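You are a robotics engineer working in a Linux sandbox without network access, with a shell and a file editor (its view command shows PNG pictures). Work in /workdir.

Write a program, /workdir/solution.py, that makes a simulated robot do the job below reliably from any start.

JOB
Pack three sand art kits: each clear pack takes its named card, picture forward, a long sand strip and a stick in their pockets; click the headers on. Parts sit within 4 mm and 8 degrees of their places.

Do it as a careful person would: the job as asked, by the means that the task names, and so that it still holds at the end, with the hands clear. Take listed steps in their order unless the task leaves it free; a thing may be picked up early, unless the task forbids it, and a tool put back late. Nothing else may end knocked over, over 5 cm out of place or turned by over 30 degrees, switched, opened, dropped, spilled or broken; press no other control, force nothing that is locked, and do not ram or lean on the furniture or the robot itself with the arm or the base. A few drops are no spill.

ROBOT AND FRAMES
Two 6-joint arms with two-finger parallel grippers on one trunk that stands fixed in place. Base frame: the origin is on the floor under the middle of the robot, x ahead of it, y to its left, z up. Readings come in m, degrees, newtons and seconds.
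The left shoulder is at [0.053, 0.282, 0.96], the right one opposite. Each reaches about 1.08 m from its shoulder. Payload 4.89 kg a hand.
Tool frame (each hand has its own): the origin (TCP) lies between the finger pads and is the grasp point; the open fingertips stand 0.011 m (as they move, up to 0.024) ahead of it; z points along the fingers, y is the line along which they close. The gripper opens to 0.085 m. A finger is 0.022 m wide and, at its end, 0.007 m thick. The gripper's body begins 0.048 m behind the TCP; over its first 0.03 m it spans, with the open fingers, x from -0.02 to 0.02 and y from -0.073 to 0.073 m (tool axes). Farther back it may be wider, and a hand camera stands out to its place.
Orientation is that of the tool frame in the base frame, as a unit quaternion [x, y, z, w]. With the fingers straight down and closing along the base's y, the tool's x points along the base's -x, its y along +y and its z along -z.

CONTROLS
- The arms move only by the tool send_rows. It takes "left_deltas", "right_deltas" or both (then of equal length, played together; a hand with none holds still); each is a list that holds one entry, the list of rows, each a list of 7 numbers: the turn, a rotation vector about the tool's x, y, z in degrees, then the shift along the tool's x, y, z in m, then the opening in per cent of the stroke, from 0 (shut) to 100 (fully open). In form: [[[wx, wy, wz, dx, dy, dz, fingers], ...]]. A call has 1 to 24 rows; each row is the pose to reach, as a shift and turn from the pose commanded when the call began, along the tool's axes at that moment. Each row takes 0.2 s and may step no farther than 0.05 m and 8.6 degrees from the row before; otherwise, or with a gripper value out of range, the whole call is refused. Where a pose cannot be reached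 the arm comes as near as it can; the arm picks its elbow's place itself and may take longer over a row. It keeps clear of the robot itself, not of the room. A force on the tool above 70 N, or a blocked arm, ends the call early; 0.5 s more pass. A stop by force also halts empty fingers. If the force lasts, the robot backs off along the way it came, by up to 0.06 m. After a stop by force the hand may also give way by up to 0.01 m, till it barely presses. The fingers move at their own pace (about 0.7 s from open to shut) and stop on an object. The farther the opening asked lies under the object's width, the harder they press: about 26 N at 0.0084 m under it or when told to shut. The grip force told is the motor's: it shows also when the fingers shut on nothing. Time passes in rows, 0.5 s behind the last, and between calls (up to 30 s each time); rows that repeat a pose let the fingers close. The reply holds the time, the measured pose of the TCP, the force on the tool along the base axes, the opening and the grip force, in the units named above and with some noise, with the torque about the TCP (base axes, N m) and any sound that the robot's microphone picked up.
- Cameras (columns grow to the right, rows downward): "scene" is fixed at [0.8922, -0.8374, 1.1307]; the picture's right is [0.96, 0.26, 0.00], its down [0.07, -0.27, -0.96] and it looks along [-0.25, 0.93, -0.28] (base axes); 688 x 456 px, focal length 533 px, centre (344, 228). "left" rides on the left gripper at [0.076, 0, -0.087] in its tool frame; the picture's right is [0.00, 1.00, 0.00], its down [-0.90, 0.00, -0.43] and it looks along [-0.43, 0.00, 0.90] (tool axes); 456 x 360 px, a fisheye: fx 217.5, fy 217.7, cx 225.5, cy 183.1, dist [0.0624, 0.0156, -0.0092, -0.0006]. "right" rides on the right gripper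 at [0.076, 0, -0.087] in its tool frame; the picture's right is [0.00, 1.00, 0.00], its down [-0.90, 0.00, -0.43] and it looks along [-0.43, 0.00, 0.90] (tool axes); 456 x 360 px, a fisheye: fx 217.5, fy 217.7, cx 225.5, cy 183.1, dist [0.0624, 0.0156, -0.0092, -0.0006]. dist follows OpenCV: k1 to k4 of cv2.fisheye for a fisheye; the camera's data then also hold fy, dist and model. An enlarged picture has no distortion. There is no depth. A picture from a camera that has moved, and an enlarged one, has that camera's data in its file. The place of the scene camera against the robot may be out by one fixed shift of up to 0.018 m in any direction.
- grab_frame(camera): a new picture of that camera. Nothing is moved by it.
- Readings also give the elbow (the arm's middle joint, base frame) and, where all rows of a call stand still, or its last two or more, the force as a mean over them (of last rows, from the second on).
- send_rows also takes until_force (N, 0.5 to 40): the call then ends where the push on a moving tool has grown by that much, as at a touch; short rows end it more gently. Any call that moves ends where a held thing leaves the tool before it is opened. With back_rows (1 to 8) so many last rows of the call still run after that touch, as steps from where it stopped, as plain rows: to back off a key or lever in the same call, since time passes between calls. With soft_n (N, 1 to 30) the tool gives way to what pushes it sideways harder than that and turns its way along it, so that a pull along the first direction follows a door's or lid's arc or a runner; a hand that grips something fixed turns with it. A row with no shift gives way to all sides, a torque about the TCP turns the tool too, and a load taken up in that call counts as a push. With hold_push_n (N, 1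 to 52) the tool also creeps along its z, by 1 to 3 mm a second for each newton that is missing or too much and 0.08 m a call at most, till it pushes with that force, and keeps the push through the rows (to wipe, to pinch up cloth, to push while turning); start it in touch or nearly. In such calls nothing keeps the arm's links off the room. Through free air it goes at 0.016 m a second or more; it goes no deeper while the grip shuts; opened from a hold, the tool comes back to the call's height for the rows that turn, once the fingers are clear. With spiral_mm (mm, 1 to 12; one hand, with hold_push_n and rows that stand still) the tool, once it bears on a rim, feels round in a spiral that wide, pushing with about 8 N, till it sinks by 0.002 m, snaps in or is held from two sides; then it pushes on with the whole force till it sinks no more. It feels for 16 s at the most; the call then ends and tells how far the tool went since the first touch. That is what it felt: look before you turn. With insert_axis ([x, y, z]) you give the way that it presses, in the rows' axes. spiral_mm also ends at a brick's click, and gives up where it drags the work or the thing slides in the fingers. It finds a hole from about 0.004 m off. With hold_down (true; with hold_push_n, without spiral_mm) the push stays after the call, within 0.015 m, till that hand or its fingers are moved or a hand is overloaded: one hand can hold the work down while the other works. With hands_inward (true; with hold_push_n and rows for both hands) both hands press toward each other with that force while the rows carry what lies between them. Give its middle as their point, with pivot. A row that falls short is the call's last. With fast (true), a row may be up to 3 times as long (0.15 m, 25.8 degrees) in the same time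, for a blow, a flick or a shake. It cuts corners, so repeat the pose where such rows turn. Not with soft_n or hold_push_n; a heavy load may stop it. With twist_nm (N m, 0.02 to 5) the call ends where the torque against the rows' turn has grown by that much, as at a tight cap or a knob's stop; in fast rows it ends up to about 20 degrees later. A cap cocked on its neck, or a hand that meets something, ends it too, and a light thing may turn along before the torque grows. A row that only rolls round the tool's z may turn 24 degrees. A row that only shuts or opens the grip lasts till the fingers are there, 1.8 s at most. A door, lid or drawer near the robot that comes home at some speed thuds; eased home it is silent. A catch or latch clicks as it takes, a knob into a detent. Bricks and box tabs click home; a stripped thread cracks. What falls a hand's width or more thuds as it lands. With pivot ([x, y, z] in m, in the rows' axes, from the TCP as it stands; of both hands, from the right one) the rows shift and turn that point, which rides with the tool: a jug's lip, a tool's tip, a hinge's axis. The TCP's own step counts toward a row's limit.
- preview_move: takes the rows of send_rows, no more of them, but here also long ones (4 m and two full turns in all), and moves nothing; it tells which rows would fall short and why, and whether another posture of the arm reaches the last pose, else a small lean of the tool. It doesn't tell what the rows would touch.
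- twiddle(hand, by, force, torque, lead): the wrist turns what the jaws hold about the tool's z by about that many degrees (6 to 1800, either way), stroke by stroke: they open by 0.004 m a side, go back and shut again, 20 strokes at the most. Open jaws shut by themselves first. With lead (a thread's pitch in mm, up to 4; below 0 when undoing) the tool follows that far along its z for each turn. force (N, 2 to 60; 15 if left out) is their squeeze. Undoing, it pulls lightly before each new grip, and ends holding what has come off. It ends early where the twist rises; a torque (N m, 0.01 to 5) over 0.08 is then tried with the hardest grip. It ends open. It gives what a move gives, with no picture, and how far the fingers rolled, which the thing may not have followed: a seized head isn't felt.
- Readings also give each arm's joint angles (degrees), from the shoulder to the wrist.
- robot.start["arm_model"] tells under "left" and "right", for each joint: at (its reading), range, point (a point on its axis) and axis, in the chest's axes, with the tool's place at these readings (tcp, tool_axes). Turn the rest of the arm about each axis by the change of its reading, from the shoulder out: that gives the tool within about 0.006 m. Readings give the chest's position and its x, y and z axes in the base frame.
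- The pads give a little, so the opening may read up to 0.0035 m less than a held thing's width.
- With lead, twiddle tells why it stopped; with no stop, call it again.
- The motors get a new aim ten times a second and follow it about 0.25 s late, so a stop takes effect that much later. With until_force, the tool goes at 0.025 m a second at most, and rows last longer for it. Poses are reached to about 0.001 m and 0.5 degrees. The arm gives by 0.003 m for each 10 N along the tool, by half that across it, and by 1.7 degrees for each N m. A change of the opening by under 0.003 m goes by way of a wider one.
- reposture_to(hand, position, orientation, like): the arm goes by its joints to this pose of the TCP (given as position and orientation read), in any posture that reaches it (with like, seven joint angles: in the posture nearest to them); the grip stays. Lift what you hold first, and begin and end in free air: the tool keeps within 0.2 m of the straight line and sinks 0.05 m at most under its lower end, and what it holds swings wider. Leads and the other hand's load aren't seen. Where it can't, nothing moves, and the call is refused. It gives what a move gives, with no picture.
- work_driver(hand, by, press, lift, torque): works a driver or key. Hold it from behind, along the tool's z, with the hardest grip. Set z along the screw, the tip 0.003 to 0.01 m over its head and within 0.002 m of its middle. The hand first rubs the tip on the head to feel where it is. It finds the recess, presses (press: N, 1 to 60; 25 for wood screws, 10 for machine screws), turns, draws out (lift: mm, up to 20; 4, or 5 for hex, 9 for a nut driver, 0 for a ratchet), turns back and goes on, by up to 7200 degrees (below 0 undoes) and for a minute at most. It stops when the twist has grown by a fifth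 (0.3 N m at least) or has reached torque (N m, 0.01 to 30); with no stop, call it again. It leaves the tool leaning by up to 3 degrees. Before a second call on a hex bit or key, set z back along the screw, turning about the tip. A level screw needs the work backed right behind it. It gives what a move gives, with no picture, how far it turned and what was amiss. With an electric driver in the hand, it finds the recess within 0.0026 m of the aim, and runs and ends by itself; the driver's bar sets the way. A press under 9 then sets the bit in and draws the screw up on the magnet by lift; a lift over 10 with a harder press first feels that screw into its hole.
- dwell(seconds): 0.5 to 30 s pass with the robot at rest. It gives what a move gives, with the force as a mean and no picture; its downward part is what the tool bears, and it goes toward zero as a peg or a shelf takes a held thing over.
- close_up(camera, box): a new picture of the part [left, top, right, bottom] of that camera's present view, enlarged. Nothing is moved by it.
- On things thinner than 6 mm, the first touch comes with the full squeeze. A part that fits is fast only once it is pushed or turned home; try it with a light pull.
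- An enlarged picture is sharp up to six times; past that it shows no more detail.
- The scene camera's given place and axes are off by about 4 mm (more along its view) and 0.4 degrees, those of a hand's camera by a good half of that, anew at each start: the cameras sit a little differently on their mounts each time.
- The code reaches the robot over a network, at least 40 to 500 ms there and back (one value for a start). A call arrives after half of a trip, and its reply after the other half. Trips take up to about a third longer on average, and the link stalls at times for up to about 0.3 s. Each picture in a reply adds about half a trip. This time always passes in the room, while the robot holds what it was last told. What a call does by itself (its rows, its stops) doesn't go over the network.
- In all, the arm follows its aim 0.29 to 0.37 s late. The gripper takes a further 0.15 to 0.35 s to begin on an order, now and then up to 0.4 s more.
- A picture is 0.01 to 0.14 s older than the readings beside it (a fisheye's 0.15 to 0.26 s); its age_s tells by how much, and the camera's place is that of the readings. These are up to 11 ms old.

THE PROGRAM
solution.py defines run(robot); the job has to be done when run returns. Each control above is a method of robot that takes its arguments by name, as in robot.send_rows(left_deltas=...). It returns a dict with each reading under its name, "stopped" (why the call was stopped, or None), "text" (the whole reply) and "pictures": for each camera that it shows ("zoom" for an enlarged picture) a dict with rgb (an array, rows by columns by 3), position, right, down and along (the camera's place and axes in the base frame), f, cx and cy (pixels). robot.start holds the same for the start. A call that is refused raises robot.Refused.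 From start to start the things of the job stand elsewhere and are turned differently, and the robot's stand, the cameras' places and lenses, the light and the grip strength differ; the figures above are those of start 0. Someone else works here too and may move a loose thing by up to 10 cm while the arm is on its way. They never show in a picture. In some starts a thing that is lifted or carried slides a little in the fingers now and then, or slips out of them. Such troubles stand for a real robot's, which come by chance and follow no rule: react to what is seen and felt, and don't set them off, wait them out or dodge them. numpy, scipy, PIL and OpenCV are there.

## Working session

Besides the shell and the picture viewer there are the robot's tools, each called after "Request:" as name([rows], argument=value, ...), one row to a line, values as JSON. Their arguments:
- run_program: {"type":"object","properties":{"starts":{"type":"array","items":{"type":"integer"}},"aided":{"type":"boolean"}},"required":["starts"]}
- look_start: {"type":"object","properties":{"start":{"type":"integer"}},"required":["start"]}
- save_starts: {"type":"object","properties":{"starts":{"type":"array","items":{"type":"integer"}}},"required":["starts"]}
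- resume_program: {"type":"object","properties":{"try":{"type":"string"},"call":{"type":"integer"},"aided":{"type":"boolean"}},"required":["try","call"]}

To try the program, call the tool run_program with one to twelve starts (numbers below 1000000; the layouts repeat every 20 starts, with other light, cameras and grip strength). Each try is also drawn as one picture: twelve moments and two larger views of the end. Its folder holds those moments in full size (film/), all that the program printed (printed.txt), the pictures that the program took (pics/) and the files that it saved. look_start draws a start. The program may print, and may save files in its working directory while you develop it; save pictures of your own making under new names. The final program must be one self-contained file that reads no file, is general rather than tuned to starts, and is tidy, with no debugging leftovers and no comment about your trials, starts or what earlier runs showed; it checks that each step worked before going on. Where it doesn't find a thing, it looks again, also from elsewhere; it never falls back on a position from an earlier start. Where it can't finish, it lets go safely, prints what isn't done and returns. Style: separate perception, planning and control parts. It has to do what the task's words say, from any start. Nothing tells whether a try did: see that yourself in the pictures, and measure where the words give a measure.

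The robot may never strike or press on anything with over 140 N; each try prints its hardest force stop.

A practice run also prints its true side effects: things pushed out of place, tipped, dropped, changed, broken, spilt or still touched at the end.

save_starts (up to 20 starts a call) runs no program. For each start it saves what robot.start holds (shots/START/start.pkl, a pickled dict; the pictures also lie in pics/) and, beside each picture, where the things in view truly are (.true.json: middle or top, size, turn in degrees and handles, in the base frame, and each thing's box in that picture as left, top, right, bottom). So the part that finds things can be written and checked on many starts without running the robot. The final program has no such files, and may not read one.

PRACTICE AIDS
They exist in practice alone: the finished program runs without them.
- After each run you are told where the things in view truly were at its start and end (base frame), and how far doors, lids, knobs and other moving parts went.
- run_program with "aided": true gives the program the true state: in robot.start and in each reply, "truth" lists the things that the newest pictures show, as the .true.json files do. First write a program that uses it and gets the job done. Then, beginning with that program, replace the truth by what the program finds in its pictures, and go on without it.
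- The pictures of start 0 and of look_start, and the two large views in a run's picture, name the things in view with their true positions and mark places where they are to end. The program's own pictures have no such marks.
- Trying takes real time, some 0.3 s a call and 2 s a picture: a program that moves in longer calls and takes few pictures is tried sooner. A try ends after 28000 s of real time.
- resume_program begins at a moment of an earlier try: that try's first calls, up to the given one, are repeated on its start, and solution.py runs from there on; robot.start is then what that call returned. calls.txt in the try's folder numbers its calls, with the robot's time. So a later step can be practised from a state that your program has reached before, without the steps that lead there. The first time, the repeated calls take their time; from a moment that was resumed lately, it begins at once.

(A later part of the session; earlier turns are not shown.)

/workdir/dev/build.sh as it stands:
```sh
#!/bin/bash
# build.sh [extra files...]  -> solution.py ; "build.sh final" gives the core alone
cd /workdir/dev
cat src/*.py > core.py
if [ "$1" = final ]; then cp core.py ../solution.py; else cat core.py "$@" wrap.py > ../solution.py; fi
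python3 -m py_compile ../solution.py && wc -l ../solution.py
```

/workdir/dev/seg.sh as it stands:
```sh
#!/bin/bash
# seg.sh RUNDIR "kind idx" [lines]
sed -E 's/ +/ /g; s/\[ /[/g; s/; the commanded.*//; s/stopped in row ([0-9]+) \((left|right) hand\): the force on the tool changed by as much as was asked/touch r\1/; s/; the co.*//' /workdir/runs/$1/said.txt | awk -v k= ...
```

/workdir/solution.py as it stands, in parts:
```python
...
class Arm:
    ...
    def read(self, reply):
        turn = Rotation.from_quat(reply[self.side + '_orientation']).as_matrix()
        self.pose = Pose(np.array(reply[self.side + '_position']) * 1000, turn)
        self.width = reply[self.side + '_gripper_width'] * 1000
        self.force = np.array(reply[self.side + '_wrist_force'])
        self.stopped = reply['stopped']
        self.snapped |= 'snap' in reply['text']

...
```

Request:
run_program(starts=[720,722,723,724,727,730,733,736,737,738], aided=true)

```text
start 720: the program ran to its end; ended at 1374 s after 488 calls; force stops 0; side effects: none; picture: runs/050_start720/film.png
truly, at the start (base frame, m): fish card middle [0.759, 0.42, 0.824], turned -90.0 degrees; car card middle [0.815, 0.342, 0.824], turned -90.0 degrees; deer card middle [0.703, 0.498, 0.824], turned -90.0 degrees; long sand strip middle [0.702, -0.095, 0.798], turned -90.0 degrees; long bamboo stick middle [0.704, -0.139, 0.809], turned -90.0 degrees; long sand strip middle [0.762, -0.095, 0.798], turned -90.0 degrees; long bamboo stick middle [0.764, -0.139, 0.809], turned -90.0 degrees; long sand strip middle [0.822, -0.095, 0.798], turned -90.0 degrees; long bamboo stick middle [0.824, -0.139, 0.809], turned -90.0 degrees; red header middle [0.881, -0.175, 0.781], turned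 -116.0 degrees; red header middle [0.893, -0.309, 0.781], turned 95.0 degrees; red header middle [0.756, -0.225, 0.781], turned 57.0 degrees; clear triple pack middle [0.756, 0.115, 0.829], turned -90.0 degrees
truly, at the end (base frame, m): fish card middle [0.759, 0.42, 0.824], turned -90.0 degrees; car card middle [0.76, 0.116, 0.83], turned -90.0 degrees; deer card middle [0.703, 0.498, 0.824], turned -90.0 degrees; long sand strip middle [0.751, 0.232, 0.855], turned -91.0 degrees; long bamboo stick middle [0.704, -0.139, 0.809], turned -90.0 degrees; long sand strip middle [0.751, 0.134, 0.855], turned -90.0 degrees; long bamboo stick middle [0.764, -0.139, 0.809], turned -90.0 degrees; long sand strip middle [0.751, 0.037, 0.855], turned 90.0 degrees; long bamboo stick middle [0.824, -0.139, 0.809], turned -90.0 degrees; red header middle [0.881, -0.175, 0.781], turned -116.0 degrees; red header middle [0.893, -0.309, 0.781], turned 95.0 degrees; red header middle [0.756, -0.225, 0.781], turned 57.0 degrees; clear triple pack middle [0.756, 0.115, 0.829], turned -90.0 degrees

start 722: the program ran to its end; ended at 1216 s after 523 calls; force stops 0; side effects: kit strip on the floor; picture: runs/050_start722/film.png
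truly, at the start (base frame, m): fish card middle [0.709, 0.32, 0.824], turned -90.0 degrees; car card middle [0.765, 0.242, 0.824], turned -90.0 degrees; deer card middle [0.653, 0.398, 0.824], turned -90.0 degrees; long sand strip middle [0.652, -0.195, 0.798], turned -90.0 degrees; long bamboo stick middle [0.654, -0.239, 0.809], turned -90.0 degrees; long sand strip middle [0.712, -0.195, 0.798], turned -90.0 degrees; long bamboo stick middle [0.714, -0.239, 0.809], turned -90.0 degrees; long sand strip middle [0.772, -0.195, 0.798], turned -90.0 degrees; long bamboo stick middle [0.774, -0.239, 0.809], turned -90.0 degrees; red header middle [0.617, -0.085, 0.781], turned -85.0 degrees; red header middle [0.73, -0.403, 0.781], turned -127.0 degrees; red header middle [0.831, -0.314, 0.781], turned -94.0 degrees; clear triple pack middle [0.706, 0.015, 0.829], turned -90.0 degrees
truly, at the end (base frame, m): fish card middle [0.709, 0.32, 0.824], turned -90.0 degrees; car card middle [0.71, 0.016, 0.83], turned -90.0 degrees; deer card middle [0.653, 0.398, 0.824], turned -90.0 degrees; long sand strip middle [0.701, 0.132, 0.855], turned -90.0 degrees; long bamboo stick middle [0.654, -0.239, 0.809], turned -90.0 degrees; long sand strip middle [-0.027, 0.372, 0.003], turned 61.0 degrees; long bamboo stick middle [0.714, -0.239, 0.809], turned -90.0 degrees; long sand strip middle [0.7, -0.062, 0.855], turned 90.0 degrees; long bamboo stick middle [0.774, -0.239, 0.809], turned -90.0 degrees; red header middle [0.61, -0.084, 0.781], turned -97.0 degrees; red header middle [0.73, -0.403, 0.781], turned -127.0 degrees; red header middle [0.831, -0.314, 0.781], turned -94.0 degrees; bottle middle [0.72, 0.611, 0.778], turned 180.0 degrees
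truly, parts that move: yellow tray right inner wall turns from 90 (shut) to 0 (open) degrees: 0 at the start, 0 to 0 on the way, 0 at the end; yellow tray right front ear turns from 90 (shut) to 0 (open) degrees: 0 at the start, 0 to 0 on the way, 0 at the end

start 723: the program ran to its end; ended at 1160 s after 489 calls; force stops 0; side effects: none; picture: runs/050_start723/film.png
truly, at the start (base frame, m): fish card middle [0.659, 0.27, 0.824], turned -90.0 degrees; car card middle [0.715, 0.192, 0.824], turned -90.0 degrees; deer card middle [0.603, 0.348, 0.824], turned -90.0 degrees; long sand strip middle [0.602, -0.245, 0.798], turned -90.0 degrees; long bamboo stick middle [0.604, -0.289, 0.809], turned -90.0 degrees; long sand strip middle [0.662, -0.245, 0.798], turned -90.0 degrees; long bamboo stick middle [0.664, -0.289, 0.809], turned -90.0 degrees; long sand strip middle [0.722, -0.245, 0.798], turned -90.0 degrees; long bamboo stick middle [0.724, -0.289, 0.809], turned -90.0 degrees; red header middle [0.796, -0.26, 0.781], turned 87.0 degrees; red header middle [0.653, -0.442, 0.781], turned 102.0 degrees; red header middle [0.781, -0.374, 0.781], turned 91.0 degrees; clear triple pack middle [0.656, -0.035, 0.829], turned -90.0 degrees
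truly, at the end (base frame, m): fish card middle [0.659, 0.27, 0.824], turned -90.0 degrees; car card middle [0.659, -0.036, 0.83], turned -90.0 degrees; deer card middle [0.603, 0.348, 0.824], turned -90.0 degrees; long sand strip middle [0.65, 0.082, 0.855], turned -90.0 degrees; long bamboo stick middle [0.604, -0.289, 0.809], turned -90.0 degrees; long sand strip middle [0.65, -0.017, 0.855], turned -90.0 degrees; long bamboo stick middle [0.664, -0.289, 0.809], turned -90.0 degrees; long sand strip middle [0.65, -0.113, 0.855], turned 90.0 degrees; long bamboo stick middle [0.724, -0.289, 0.809], turned -90.0 degrees; red header middle [0.796, -0.26, 0.781], turned 87.0 degrees; red header middle [0.653, -0.442, 0.781], turned 102.0 degrees; red header middle [0.781, -0.374, 0.781], turned 91.0 degrees; bottle middle [0.67, 0.561, 0.778], turned 180.0 degrees; bottle middle [0.76, 0.551, 0.778], turned -90.0 degrees

start 724: the program ran to its end; ended at 1667 s after 701 calls; force stops 0; side effects: none; picture: runs/050_start724/film.png
truly, at the start (base frame, m): fish card middle [0.809, 0.32, 0.824], turned -90.0 degrees; car card middle [0.865, 0.242, 0.824], turned -90.0 degrees; deer card middle [0.753, 0.398, 0.824], turned -90.0 degrees; long sand strip middle [0.752, -0.195, 0.798], turned -90.0 degrees; long bamboo stick middle [0.754, -0.239, 0.809], turned -90.0 degrees; long sand strip middle [0.812, -0.195, 0.798], turned -90.0 degrees; long bamboo stick middle [0.814, -0.239, 0.809], turned -90.0 degrees; long sand strip middle [0.872, -0.195, 0.798], turned -90.0 degrees; long bamboo stick middle [0.874, -0.239, 0.809], turned -90.0 degrees; red header middle [0.851, -0.415, 0.781], turned 3.0 degrees; red header middle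 [0.943, -0.106, 0.781], turned -18.0 degrees; red header middle [0.873, -0.298, 0.781], turned -137.0 degrees; clear triple pack middle [0.806, 0.015, 0.829], turned -90.0 degrees
truly, at the end (base frame, m): fish card middle [0.809, 0.32, 0.824], turned -90.0 degrees; car card middle [0.809, 0.015, 0.83], turned -90.0 degrees; deer card middle [0.753, 0.398, 0.824], turned -90.0 degrees; long sand strip middle [0.8, 0.131, 0.855], turned -90.0 degrees; long bamboo stick middle [0.801, 0.084, 0.844], turned -112.0 degrees; long sand strip middle [0.8, 0.033, 0.855], turned -90.0 degrees; long bamboo stick middle [1.034, -0.181, 0.765], turned -159.0 degrees; long sand strip middle [0.801, -0.064, 0.855], turned -95.0 degrees; long bamboo stick middle [0.874, -0.239, 0.809], turned -90.0 degrees; red header middle [0.851, -0.415, 0.781], turned 3.0 degrees; red header middle [0.943, -0.106, 0.781], turned -18.0 degrees; red header middle [0.873, -0.298, 0.781], turned -137.0 degrees
truly, parts that move: yellow tray right inner wall turns from 90 (shut) to 0 (open) degrees: 0 at the start, 0 to 0 on the way, 0 at the end; yellow tray right front ear turns from 90 (shut) to 0 (open) degrees: 0 at the start, 0 to 0 on the way, 0 at the end

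start 727: the program ran to its end; ended at 1264 s after 572 calls; force stops 0; side effects: none; picture: runs/050_start727/film.png
truly, at the start (base frame, m): fish card middle [0.809, 0.37, 0.824], turned -90.0 degrees; car card middle [0.865, 0.292, 0.824], turned -90.0 degrees; deer card middle [0.753, 0.448, 0.824], turned -90.0 degrees; long sand strip middle [0.752, -0.145, 0.798], turned -90.0 degrees; long bamboo stick middle [0.754, -0.189, 0.809], turned -90.0 degrees; long sand strip middle [0.812, -0.145, 0.798], turned -90.0 degrees; long bamboo stick middle [0.814, -0.189, 0.809], turned -90.0 degrees; long sand strip middle [0.872, -0.145, 0.798], turned -90.0 degrees; long bamboo stick middle [0.874, -0.189, 0.809], turned -90.0 degrees; red header middle [0.727, -0.031, 0.781], turned 120.0 degrees; red header middle [0.803, -0.428, 0.781], turned -66.0 degrees; red header middle [0.909, -0.305, 0.781], turned 120.0 degrees; clear triple pack middle [0.806, 0.065, 0.829], turned -90.0 degrees
truly, at the end (base frame, m): fish card middle [0.809, 0.37, 0.824], turned -90.0 degrees; car card middle [0.809, 0.064, 0.83], turned -90.0 degrees; deer card middle [0.753, 0.448, 0.824], turned -90.0 degrees; long sand strip middle [0.801, 0.182, 0.855], turned 90.0 degrees; long bamboo stick middle [0.801, 0.135, 0.844], turned -157.0 degrees; long sand strip middle [0.8, 0.083, 0.855], turned -90.0 degrees; long bamboo stick middle [0.801, 0.039, 0.844], turned 113.0 degrees; long sand strip middle [0.8, -0.014, 0.855], turned -91.0 degrees; long bamboo stick middle [0.874, -0.189, 0.809], turned -90.0 degrees; red header middle [0.719, -0.024, 0.781], turned 114.0 degrees; red header middle [0.803, -0.428, 0.781], turned -66.0 degrees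; red header middle [0.909, -0.305, 0.781], turned 120.0 degrees

start 730: the program ran to its end; ended at 1053 s after 454 calls; force stops 0; side effects: none; picture: runs/050_start730/film.png
truly, at the start (base frame, m): fish card middle [0.709, 0.37, 0.824], turned -90.0 degrees; car card middle [0.765, 0.292, 0.824], turned -90.0 degrees; deer card middle [0.653, 0.448, 0.824], turned -90.0 degrees; long sand strip middle [0.652, -0.145, 0.798], turned -90.0 degrees; long bamboo stick middle [0.654, -0.189, 0.809], turned -90.0 degrees; long sand strip middle [0.712, -0.145, 0.798], turned -90.0 degrees; long bamboo stick middle [0.714, -0.189, 0.809], turned -90.0 degrees; long sand strip middle [0.772, -0.145, 0.798], turned -90.0 degrees; long bamboo stick middle [0.774, -0.189, 0.809], turned -90.0 degrees; red header middle [0.725, -0.325, 0.781], turned 55.0 degrees; red header middle [0.828, -0.218, 0.781], turned 76.0 degrees; red header middle [0.825, -0.06, 0.781], turned -4.0 degrees; clear triple pack middle [0.706, 0.065, 0.829], turned -90.0 degrees
truly, at the end (base frame, m): fish card middle [0.709, 0.37, 0.824], turned -90.0 degrees; car card middle [0.711, 0.064, 0.83], turned -90.0 degrees; deer card middle [0.653, 0.448, 0.824], turned -90.0 degrees; long sand strip middle [0.702, 0.181, 0.855], turned -90.0 degrees; long bamboo stick middle [0.705, 0.135, 0.844], turned -23.0 degrees; long sand strip middle [0.702, 0.084, 0.855], turned -91.0 degrees; long bamboo stick middle [0.714, -0.189, 0.809], turned -90.0 degrees; long sand strip middle [0.704, -0.014, 0.855], turned -91.0 degrees; long bamboo stick middle [0.774, -0.189, 0.809], turned -90.0 degrees; red header middle [0.725, -0.325, 0.781], turned 55.0 degrees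; red header middle [0.828, -0.218, 0.781], turned 76.0 degrees; red header middle [0.825, -0.06, 0.781], turned -4.0 degrees; bottle middle [0.72, 0.661, 0.778], turned 180.0 degrees

start 733: the program ran to its end; ended at 1146 s after 474 calls; force stops 0; side effects: none; picture: runs/050_start733/film.png
truly, at the start (base frame, m): fish card middle [0.759, 0.22, 0.824], turned -90.0 degrees; car card middle [0.815, 0.142, 0.824], turned -90.0 degrees; deer card middle [0.703, 0.298, 0.824], turned -90.0 degrees; long sand strip middle [0.702, -0.295, 0.798], turned -90.0 degrees; long bamboo stick middle [0.704, -0.339, 0.809], turned -90.0 degrees; long sand strip middle [0.762, -0.295, 0.798], turned -90.0 degrees; long bamboo stick middle [0.764, -0.339, 0.809], turned -90.0 degrees; long sand strip middle [0.822, -0.295, 0.798], turned -90.0 degrees; long bamboo stick middle [0.824, -0.339, 0.809], turned -90.0 degrees; red header middle [0.695, -0.432, 0.781], turned -89.0 degrees; red header middle [0.763, -0.432, 0.781], turned -87.0 degrees; red header middle [0.848, -0.474, 0.781], turned 66.0 degrees; clear triple pack middle [0.756, -0.085, 0.829], turned -90.0 degrees
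truly, at the end (base frame, m): fish card middle [0.759, 0.22, 0.824], turned -90.0 degrees; car card middle [0.76, -0.085, 0.83], turned -90.0 degrees; deer card middle [0.703, 0.298, 0.824], turned -90.0 degrees; long sand strip middle [0.75, 0.032, 0.855], turned -90.0 degrees; long bamboo stick middle [0.704, -0.339, 0.809], turned -90.0 degrees; long sand strip middle [0.75, -0.065, 0.855], turned 90.0 degrees; long bamboo stick middle [0.764, -0.339, 0.809], turned -90.0 degrees; long sand strip middle [0.822, -0.295, 0.798], turned -90.0 degrees; long bamboo stick middle [0.824, -0.339, 0.809], turned -90.0 degrees; red header middle [0.695, -0.432, 0.781], turned -90.0 degrees; red header middle [0.763, -0.43, 0.781], turned -87.0 degrees; red header middle [0.848, -0.474, 0.781], turned 66.0 degrees; bottle middle [0.77, 0.511, 0.778], turned -180.0 degrees; bottle middle [0.86, 0.501, 0.778], turned -90.0 degrees
truly, parts that move: yellow tray right inner wall turns from 90 (shut) to 0 (open) degrees: 0 at the start, 0 to 0 on the way, 0 at the end

start 736: the program ran to its end; ended at 1150 s after 499 calls; force stops 0; side effects: none; picture: runs/050_start736/film.png
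truly, at the start (base frame, m): fish card middle [0.859, 0.32, 0.824], turned -90.0 degrees; car card middle [0.915, 0.242, 0.824], turned -90.0 degrees; deer card middle [0.803, 0.398, 0.824], turned -90.0 degrees; long sand strip middle [0.802, -0.195, 0.798], turned -90.0 degrees; long bamboo stick middle [0.804, -0.239, 0.809], turned -90.0 degrees; long sand strip middle [0.862, -0.195, 0.798], turned -90.0 degrees; long bamboo stick middle [0.864, -0.239, 0.809], turned -90.0 degrees; long sand strip middle [0.922, -0.195, 0.798], turned -90.0 degrees; long bamboo stick middle [0.924, -0.239, 0.809], turned -90.0 degrees; red header middle [0.922, -0.412, 0.781], turned 95.0 degrees; red header middle [0.849, -0.407, 0.781], turned -87.0 degrees; red header middle [0.791, -0.369, 0.781], turned -108.0 degrees; clear triple pack middle [0.856, 0.015, 0.829], turned -90.0 degrees
truly, at the end (base frame, m): fish card middle [0.859, 0.32, 0.824], turned -90.0 degrees; car card middle [0.951, 0.133, 0.761], turned 170.0 degrees; deer card middle [0.803, 0.398, 0.824], turned -90.0 degrees; long sand strip middle [0.85, 0.132, 0.855], turned -90.0 degrees; long bamboo stick middle [0.804, -0.239, 0.809], turned -90.0 degrees; long sand strip middle [0.85, 0.034, 0.855], turned 90.0 degrees; long bamboo stick middle [0.864, -0.239, 0.809], turned -90.0 degrees; long sand strip middle [0.85, -0.063, 0.855], turned -90.0 degrees; long bamboo stick middle [0.924, -0.239, 0.809], turned -90.0 degrees; red header middle [0.922, -0.412, 0.781], turned 95.0 degrees; red header middle [0.849, -0.407, 0.781], turned -87.0 degrees; red header middle [0.791, -0.369, 0.781], turned -108.0 degrees

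start 737: the program ran to its end; ended at 1412 s after 568 calls; force stops 0; side effects: none; picture: runs/050_start737/film.png
truly, at the start (base frame, m): fish card middle [0.709, 0.42, 0.824], turned -90.0 degrees; car card middle [0.765, 0.342, 0.824], turned -90.0 degrees; deer card middle [0.653, 0.498, 0.824], turned -90.0 degrees; long sand strip middle [0.652, -0.095, 0.798], turned -90.0 degrees; long bamboo stick middle [0.654, -0.139, 0.809], turned -90.0 degrees; long sand strip middle [0.712, -0.095, 0.798], turned -90.0 degrees; long bamboo stick middle [0.714, -0.139, 0.809], turned -90.0 degrees; long sand strip middle [0.772, -0.095, 0.798], turned -90.0 degrees; long bamboo stick middle [0.774, -0.139, 0.809], turned -90.0 degrees; red header middle [0.819, -0.229, 0.781], turned 58.0 degrees; red header middle [0.803, 0.001, 0.781], turned 123.0 degrees; red header middle [0.696, -0.342, 0.781], turned -33.0 degrees; clear triple pack middle [0.706, 0.115, 0.829], turned -90.0 degrees
truly, at the end (base frame, m): fish card middle [0.709, 0.42, 0.824], turned -90.0 degrees; car card middle [0.71, 0.114, 0.83], turned -90.0 degrees; deer card middle [0.653, 0.498, 0.824], turned -90.0 degrees; long sand strip middle [0.701, 0.231, 0.855], turned -85.0 degrees; long bamboo stick middle [0.701, 0.184, 0.844], turned 157.0 degrees; long sand strip middle [0.7, 0.134, 0.855], turned -90.0 degrees; long bamboo stick middle [0.701, 0.088, 0.844], turned 157.0 degrees; long sand strip middle [0.7, 0.037, 0.855], turned -90.0 degrees; long bamboo stick middle [0.774, -0.139, 0.809], turned -90.0 degrees; red header middle [0.819, -0.229, 0.781], turned 58.0 degrees; red header middle [0.803, 0.001, 0.781], turned 123.0 degrees; red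 header middle [0.696, -0.342, 0.781], turned -33.0 degrees; clear triple pack middle [0.705, 0.115, 0.829], turned -90.0 degrees

start 738: the program ran to its end; ended at 1015 s after 475 calls; force stops 0; side effects: kit strip on the floor; picture: runs/050_start738/film.png
truly, at the start (base frame, m): fish card middle [0.809, 0.37, 0.824], turned -90.0 degrees; car card middle [0.865, 0.292, 0.824], turned -90.0 degrees; deer card middle [0.753, 0.448, 0.824], turned -90.0 degrees; long sand strip middle [0.752, -0.145, 0.798], turned -90.0 degrees; long bamboo stick middle [0.754, -0.189, 0.809], turned -90.0 degrees; long sand strip middle [0.812, -0.145, 0.798], turned -90.0 degrees; long bamboo stick middle [0.814, -0.189, 0.809], turned -90.0 degrees; long sand strip middle [0.872, -0.145, 0.798], turned -90.0 degrees; long bamboo stick middle [0.874, -0.189, 0.809], turned -90.0 degrees; red header middle [0.794, -0.316, 0.781], turned -57.0 degrees; red header middle [0.805, -0.106, 0.781], turned 179.0 degrees; red header middle [0.92, -0.348, 0.781], turned 113.0 degrees
truly, at the end (base frame, m): fish card middle [0.809, 0.37, 0.824], turned -90.0 degrees; car card middle [0.81, 0.064, 0.83], turned -89.0 degrees; deer card middle [0.753, 0.448, 0.824], turned -90.0 degrees; long sand strip middle [0.312, -0.265, 0.003], turned -147.0 degrees; long bamboo stick middle [0.801, 0.135, 0.844], turned -113.0 degrees; long sand strip middle [0.8, 0.085, 0.855], turned -90.0 degrees; long bamboo stick middle [0.814, -0.189, 0.809], turned -90.0 degrees; long sand strip middle [0.8, -0.012, 0.855], turned 90.0 degrees; long bamboo stick middle [0.874, -0.189, 0.809], turned -90.0 degrees; red header middle [0.794, -0.316, 0.781], turned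 -57.0 degrees; red header middle [0.806, -0.099, 0.784], turned 178.0 degrees; red header middle [0.92, -0.348, 0.781], turned 113.0 degrees
```

```bash
cd /workdir/dev; cp -r src src_v9; ./rep3.sh 050 2>/dev/null | sed -E 's/ HO ok RECOVERED/ OK/; s/  drop //' | cut -c1-260; ./seg.sh 050_start736 "card 1" 26
```

```text
720 
card1 -> [130,225,-24] y-90 t93 S[130,226,-24] Pl5 short id1 OK 
strip0 -> [-58,78,-11] y-91 t65 S[-56,78,-11] Pl8 OK 
strip1 -> [-94,-132,-24] y-102 t90 S[-93,-132,-23] Pr0 OK 
strip2 -> [-44,-158,-12] y-144 t110 S[-44,-157,-11] PN wipe S[-44,-157,-11] PN wipe S[-43,-156,-10] PN wipe S[-44,-154,-11] PN wipe S[-46,-152,-23] PN wipe S[-84,-86,-24] Pr2 OK 
722 
card1 -> [133,236,-23] y-88 t93 S[132,237,-24] Pl6 id1 OK 
strip0 -> [-113,-41,-23] y122 t90 S[-113,-39,-25] Pr5 nh miss S[-113,-40,-25] Pr35 miss S[-76,28,-24] Pl9 OK 
strip1 -> [-56,-33,-10] y-89 t65 S[-56,-32,-12] Pr15 short nh SNone SNone LOST -> [-732,357,-783] y61 t90 
strip2 -> [-61,-128,-17] y-89 t80 S[-64,-127,-19] Pr23 OK 
723 
card1 -> [66,229,37] y-90 t5 STANDING ok RECOVERED 
strip0 -> [-54,33,-11] y-90 t64 S[-56,33,-12] Pr8 OK 
strip1 -> [-56,-32,-24] y-148 t90 S[-57,-30,-26] Pr20 OK 
strip2 -> [-36,-87,-16] y52 t90 S[-36,-85,-12] PN wipe SNone S[-39,-88,-12] Pr41 miss S[-38,-85,-14] PN wipe S[-47,-85,-22] PN wipe S[-87,-64,-23] Pr2 OK 
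724 
card1 -> [76,229,46] y-90 t15 S[76,230,50] Pl31 id1 OK 
strip0 -> [-75,-140,-24] y-92 t90 S[-73,-139,-23] Pr0 OK 
strip1 -> [-73,39,-24] y-65 t90 S[-74,40,-23] Pl1 OK 
strip2 -> [-59,-32,-24] y28 t90 S[-58,-33,-23] Pr54 miss OK 
stick0 -> [-84,-114,-26] y-118 t90 S[-85,-113,-25] Pr10 OK 
stick1 -> [-64,58,-26] y-13 t90 S[-64,60,-21] Pl23 short nh SNone SNone LOST -> [227,-197,-22] y-159 t88 
727 
card1 -> [57,226,38] y-90 t5 S[57,226,38] ok RECOVERED 
strip0 -> [-71,115,-23] y-79 t90 S[-69,115,-23] Pl13 OK 
strip1 -> [-62,-166,-23] y98 t90 S[-61,-166,-26] PN wipe S[-62,-163,-25] PN wipe S[-93,-147,-25] Pr8 OK 
strip2 -> [-39,-88,-4] y-90 t53 S[-40,-88,-7] Pr26 OK 
stick0 -> [-63,99,-25] y-21 t90 S[-63,98,-25] Pl11 short OK 
stick1 -> [-79,-15,-25] y0 t90 S[-79,-13,-24] Pl24 OK 
730 
card1 -> [135,220,-19] y-94 t89 S[134,221,-20] Pl6 id1 OK 
strip0 -> [-65,-77,-23] y-90 t90 S[-64,-77,-24] Pr0 OK 
strip1 -> [-12,-48,33] y-93 t15 S[-13,-47,30] Pl37 OK 
strip2 -> [-47,-195,1] y117 t90 S[-47,-194,0] Pr1 OK 
stick0 -> [-71,-115,-25] y-142 t90 S[-72,-115,-26] Pr11 OK 
733 
card1 -> [129,227,-24] y-90 t93 S[129,227,-23] Pl5 short idNone short putback S[104,116,-26] PN wipe S[112,127,-26] Pl27 short nh S[115,128,-26] Pl31 short id1 OK 
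strip0 -> [-24,-374,-24] y13 t90 S[-25,-372,-25] Pr32 miss S[-25,-372,-25] Pr32 miss S[-24,-375,-24] wipe S[-28,-464,-25] Pr3 OK 
strip1 -> [-22,-222,8] y-87 t90 S[-22,-223,8] Pr3 OK 
736 
card1 -> [72,136,-11] y173 t92 S[72,135,-9] PN S[72,135,-9] PN wipe S[76,136,-9] PN S[77,134,-11] PN wipe S[80,126,-22] PN wipe S[83,127,-22] PN wipe LOST -> [94,119,-26] y170 t90 
strip0 -> [-60,125,-11] y-82 t65 S[-60,124,-11] Pl8 short OK 
strip1 -> [-50,-168,-24] y83 t90 S[-51,-169,-24] PN wipe S[-80,-178,-24] Pr31 OK 
strip2 -> [-72,-130,-24] y-99 t90 S[-73,-131,-23] Pr0 OK 
737 
card1 -> [131,227,-24] y-90 t93 S[131,227,-23] Pl5 short id1 OK 
strip0 -> [-92,-49,-24] y-64 t90 S[-93,-50,-23] Pl1 OK 
strip1 -> [19,-210,0] y-110 t90 S[17,-210,-2] Pr65 OK 
strip2 -> [-106,-86,-24] y-78 t90 S[-104,-86,-23] Pl0 OK 
stick0 -> [-16,-306,-26] y61 t90 S[-15,-307,-27] Pr10 OK 
stick1 -> [-59,-34,-26] y-151 t90 S[-58,-36,-25] Pl11 short nh S[-62,-33,-26] wipe S[-92,-42,-26] Pl11 OK 
738 
card1 -> [67,261,48] y-87 t31 S[67,262,47] ok RECOVERED 
strip0 -> [-493,-333,-784] y-147 t90 
strip1 -> [-44,-135,-19] y-171 t80 S[-43,-139,-22] PN wipe S[-42,-139,-22] PN wipe S[-44,-69,-23] PN wipe S[-60,-89,-22] PN wipe short S[-81,-62,-26] Pl2 OK 
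strip2 -> [-99,-129,-24] y-89 t90 S[-100,-128,-23] Pr0 OK 
stick0 -> [-62,-68,-26] y-42 t90 S[-63,-69,-25] Pr10 OK 
60 AFTER DROP card 1 [59, 232, 151]
126 SEARCH card [72, 135, -9] [82.5 90. 19.9]
126 PINCH PLAN None None None None
190 SEARCH card [72, 135, -9] [82.6 90. 20.1]
190 PINCH PLAN None None None None
211 ! left [883.9 223.8 789. ] 0.0 touch r19
214 WIPE left [10.2 -17.8 0. ] [894.1 206.6 789. ] [-1.2 1.8 3.2] lean 4
252 SEARCH card [76, 136, -9] [79. 90. 20.5]
252 PINCH PLAN None None None None
313 SEARCH card [77, 134, -11] [78.9 90. 19.8]
313 PINCH PLAN None None None None
332 ! left [896.3 228.1 803.9] 0.0 touch r21
336 WIPE left [17.7 -30.7 0. ] [913.5 197. 803.3] [-0.7 0.1 -0.1] lean 5
375 SEARCH card [80, 126, -22] [79. 90. 0.]
375 PINCH PLAN None None None None
402 ! left [957.1 106.5 785.6] 0.1 touch r19
407 WIPE left [24. 41.6 0. ] [982.4 146.6 783.8] [0.3 -3.8 4.6] lean 22
450 SEARCH card [83, 127, -22] [80. 90. 0.]
450 PINCH PLAN None None None None
470 ! left [908.7 167. 790.4] 0.0 touch r15
473 WIPE left [15.6 -9. 0. ] [923.6 157.1 789.1] [0.2 -0.8 -0.2] lean 32
475 RESULT card LOST wall 541
```

```bash
cd /workdir/dev; ./build.sh final; python3 - <<'E'
import ast,re,collections
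s=open('/workdir/solution.py').read(); t=ast.parse(s)
words=collections.Counter(re.findall(r'[A-Za-z_]\w*',s))
names=set()
for n in ast.walk(t):
    if isinstance(n,(ast.FunctionDef,ast.ClassDef)): names.add(n.name)
    if isinstance(n,ast.Name) and isinstance(n.ctx,ast.Store): names.add(n.id)
    if isinstance(n,ast.alias): names.add(n.asname or n.name)
print('used once:',[n for n in names if words[n]==1])
for f in ast.walk(t):
    if isinstance(f,ast.FunctionDef):
        loads={n.id for n in ast.walk(f) if isinstance(n,ast.Name) and isinstance(n.ctx,ast.Load)}
        un=[a for a in [a.arg for a in f.args.args]+[n.id for n in ast.walk(f) if isinstance(n,ast.Name) and isinstance(n.ctx,ast.Store)] if a not in loads and a not in('_','self')]
        if un: print(f.name,un)
import builtins
g={}; exec(s,g)
allstore=names|{a.arg for n in ast.walk(t) if isinstance(n,ast.arguments) for a in n.args+n.kwonlyargs+[x for x in (n.vararg,n.kwarg) if x]}
print('undefined:',{n.id for n in ast.walk(t) if isinstance(n,ast.Name) and n.id not in allstore and n.id not in g and not hasattr(builtins,n.id)})
print(max(map(len,s.split('\n'))))
E
grep -n -i -E "print\(|open\(|truth|pickle|start [0-9]|trial|TODO|debug" ../solution.py | cut -c1-140; head -24 ../solution.py
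```

```text
1831 ../solution.py
used once: ['__matmul__', 'run']
pale ['hue']
undefined: {'trouble', 'drop'}
139
410:        trials = np.clip(best + scale * cloud, -spans, spans)
413:        columns = np.clip((trials @ motion.T / STEP).round().astype(int) + middle, 0, 2 * middle)
414:        best = trials[np.argmax(smooth[rows, columns].sum(1))]
1817:                print(f'Not done: the {kind.name} of pack {index + 1} from the left.')
1830:        print(f'Stopped: {trouble}')
"""Pack three sand art kits: card, sand strip and stick into each clear pack, then the headers.

Lengths are in mm and angles in degrees; only the robot's own interface uses metres.
The file has four parts: geometry and models, perception, planning, control.
"""
import itertools
from dataclasses import dataclass, replace

import cv2
import numpy as np
from scipy.spatial.transform import Rotation

# ======================================================================================
# Geometry and models
# ======================================================================================


class Pose:
    """A rigid placement: position p and rotation matrix R."""

    def __init__(self, p=(0, 0, 0), R=np.eye(3)):
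        self.p, self.R = np.array(p, float), np.array(R, float)

    def __matmul__(self, other):
```

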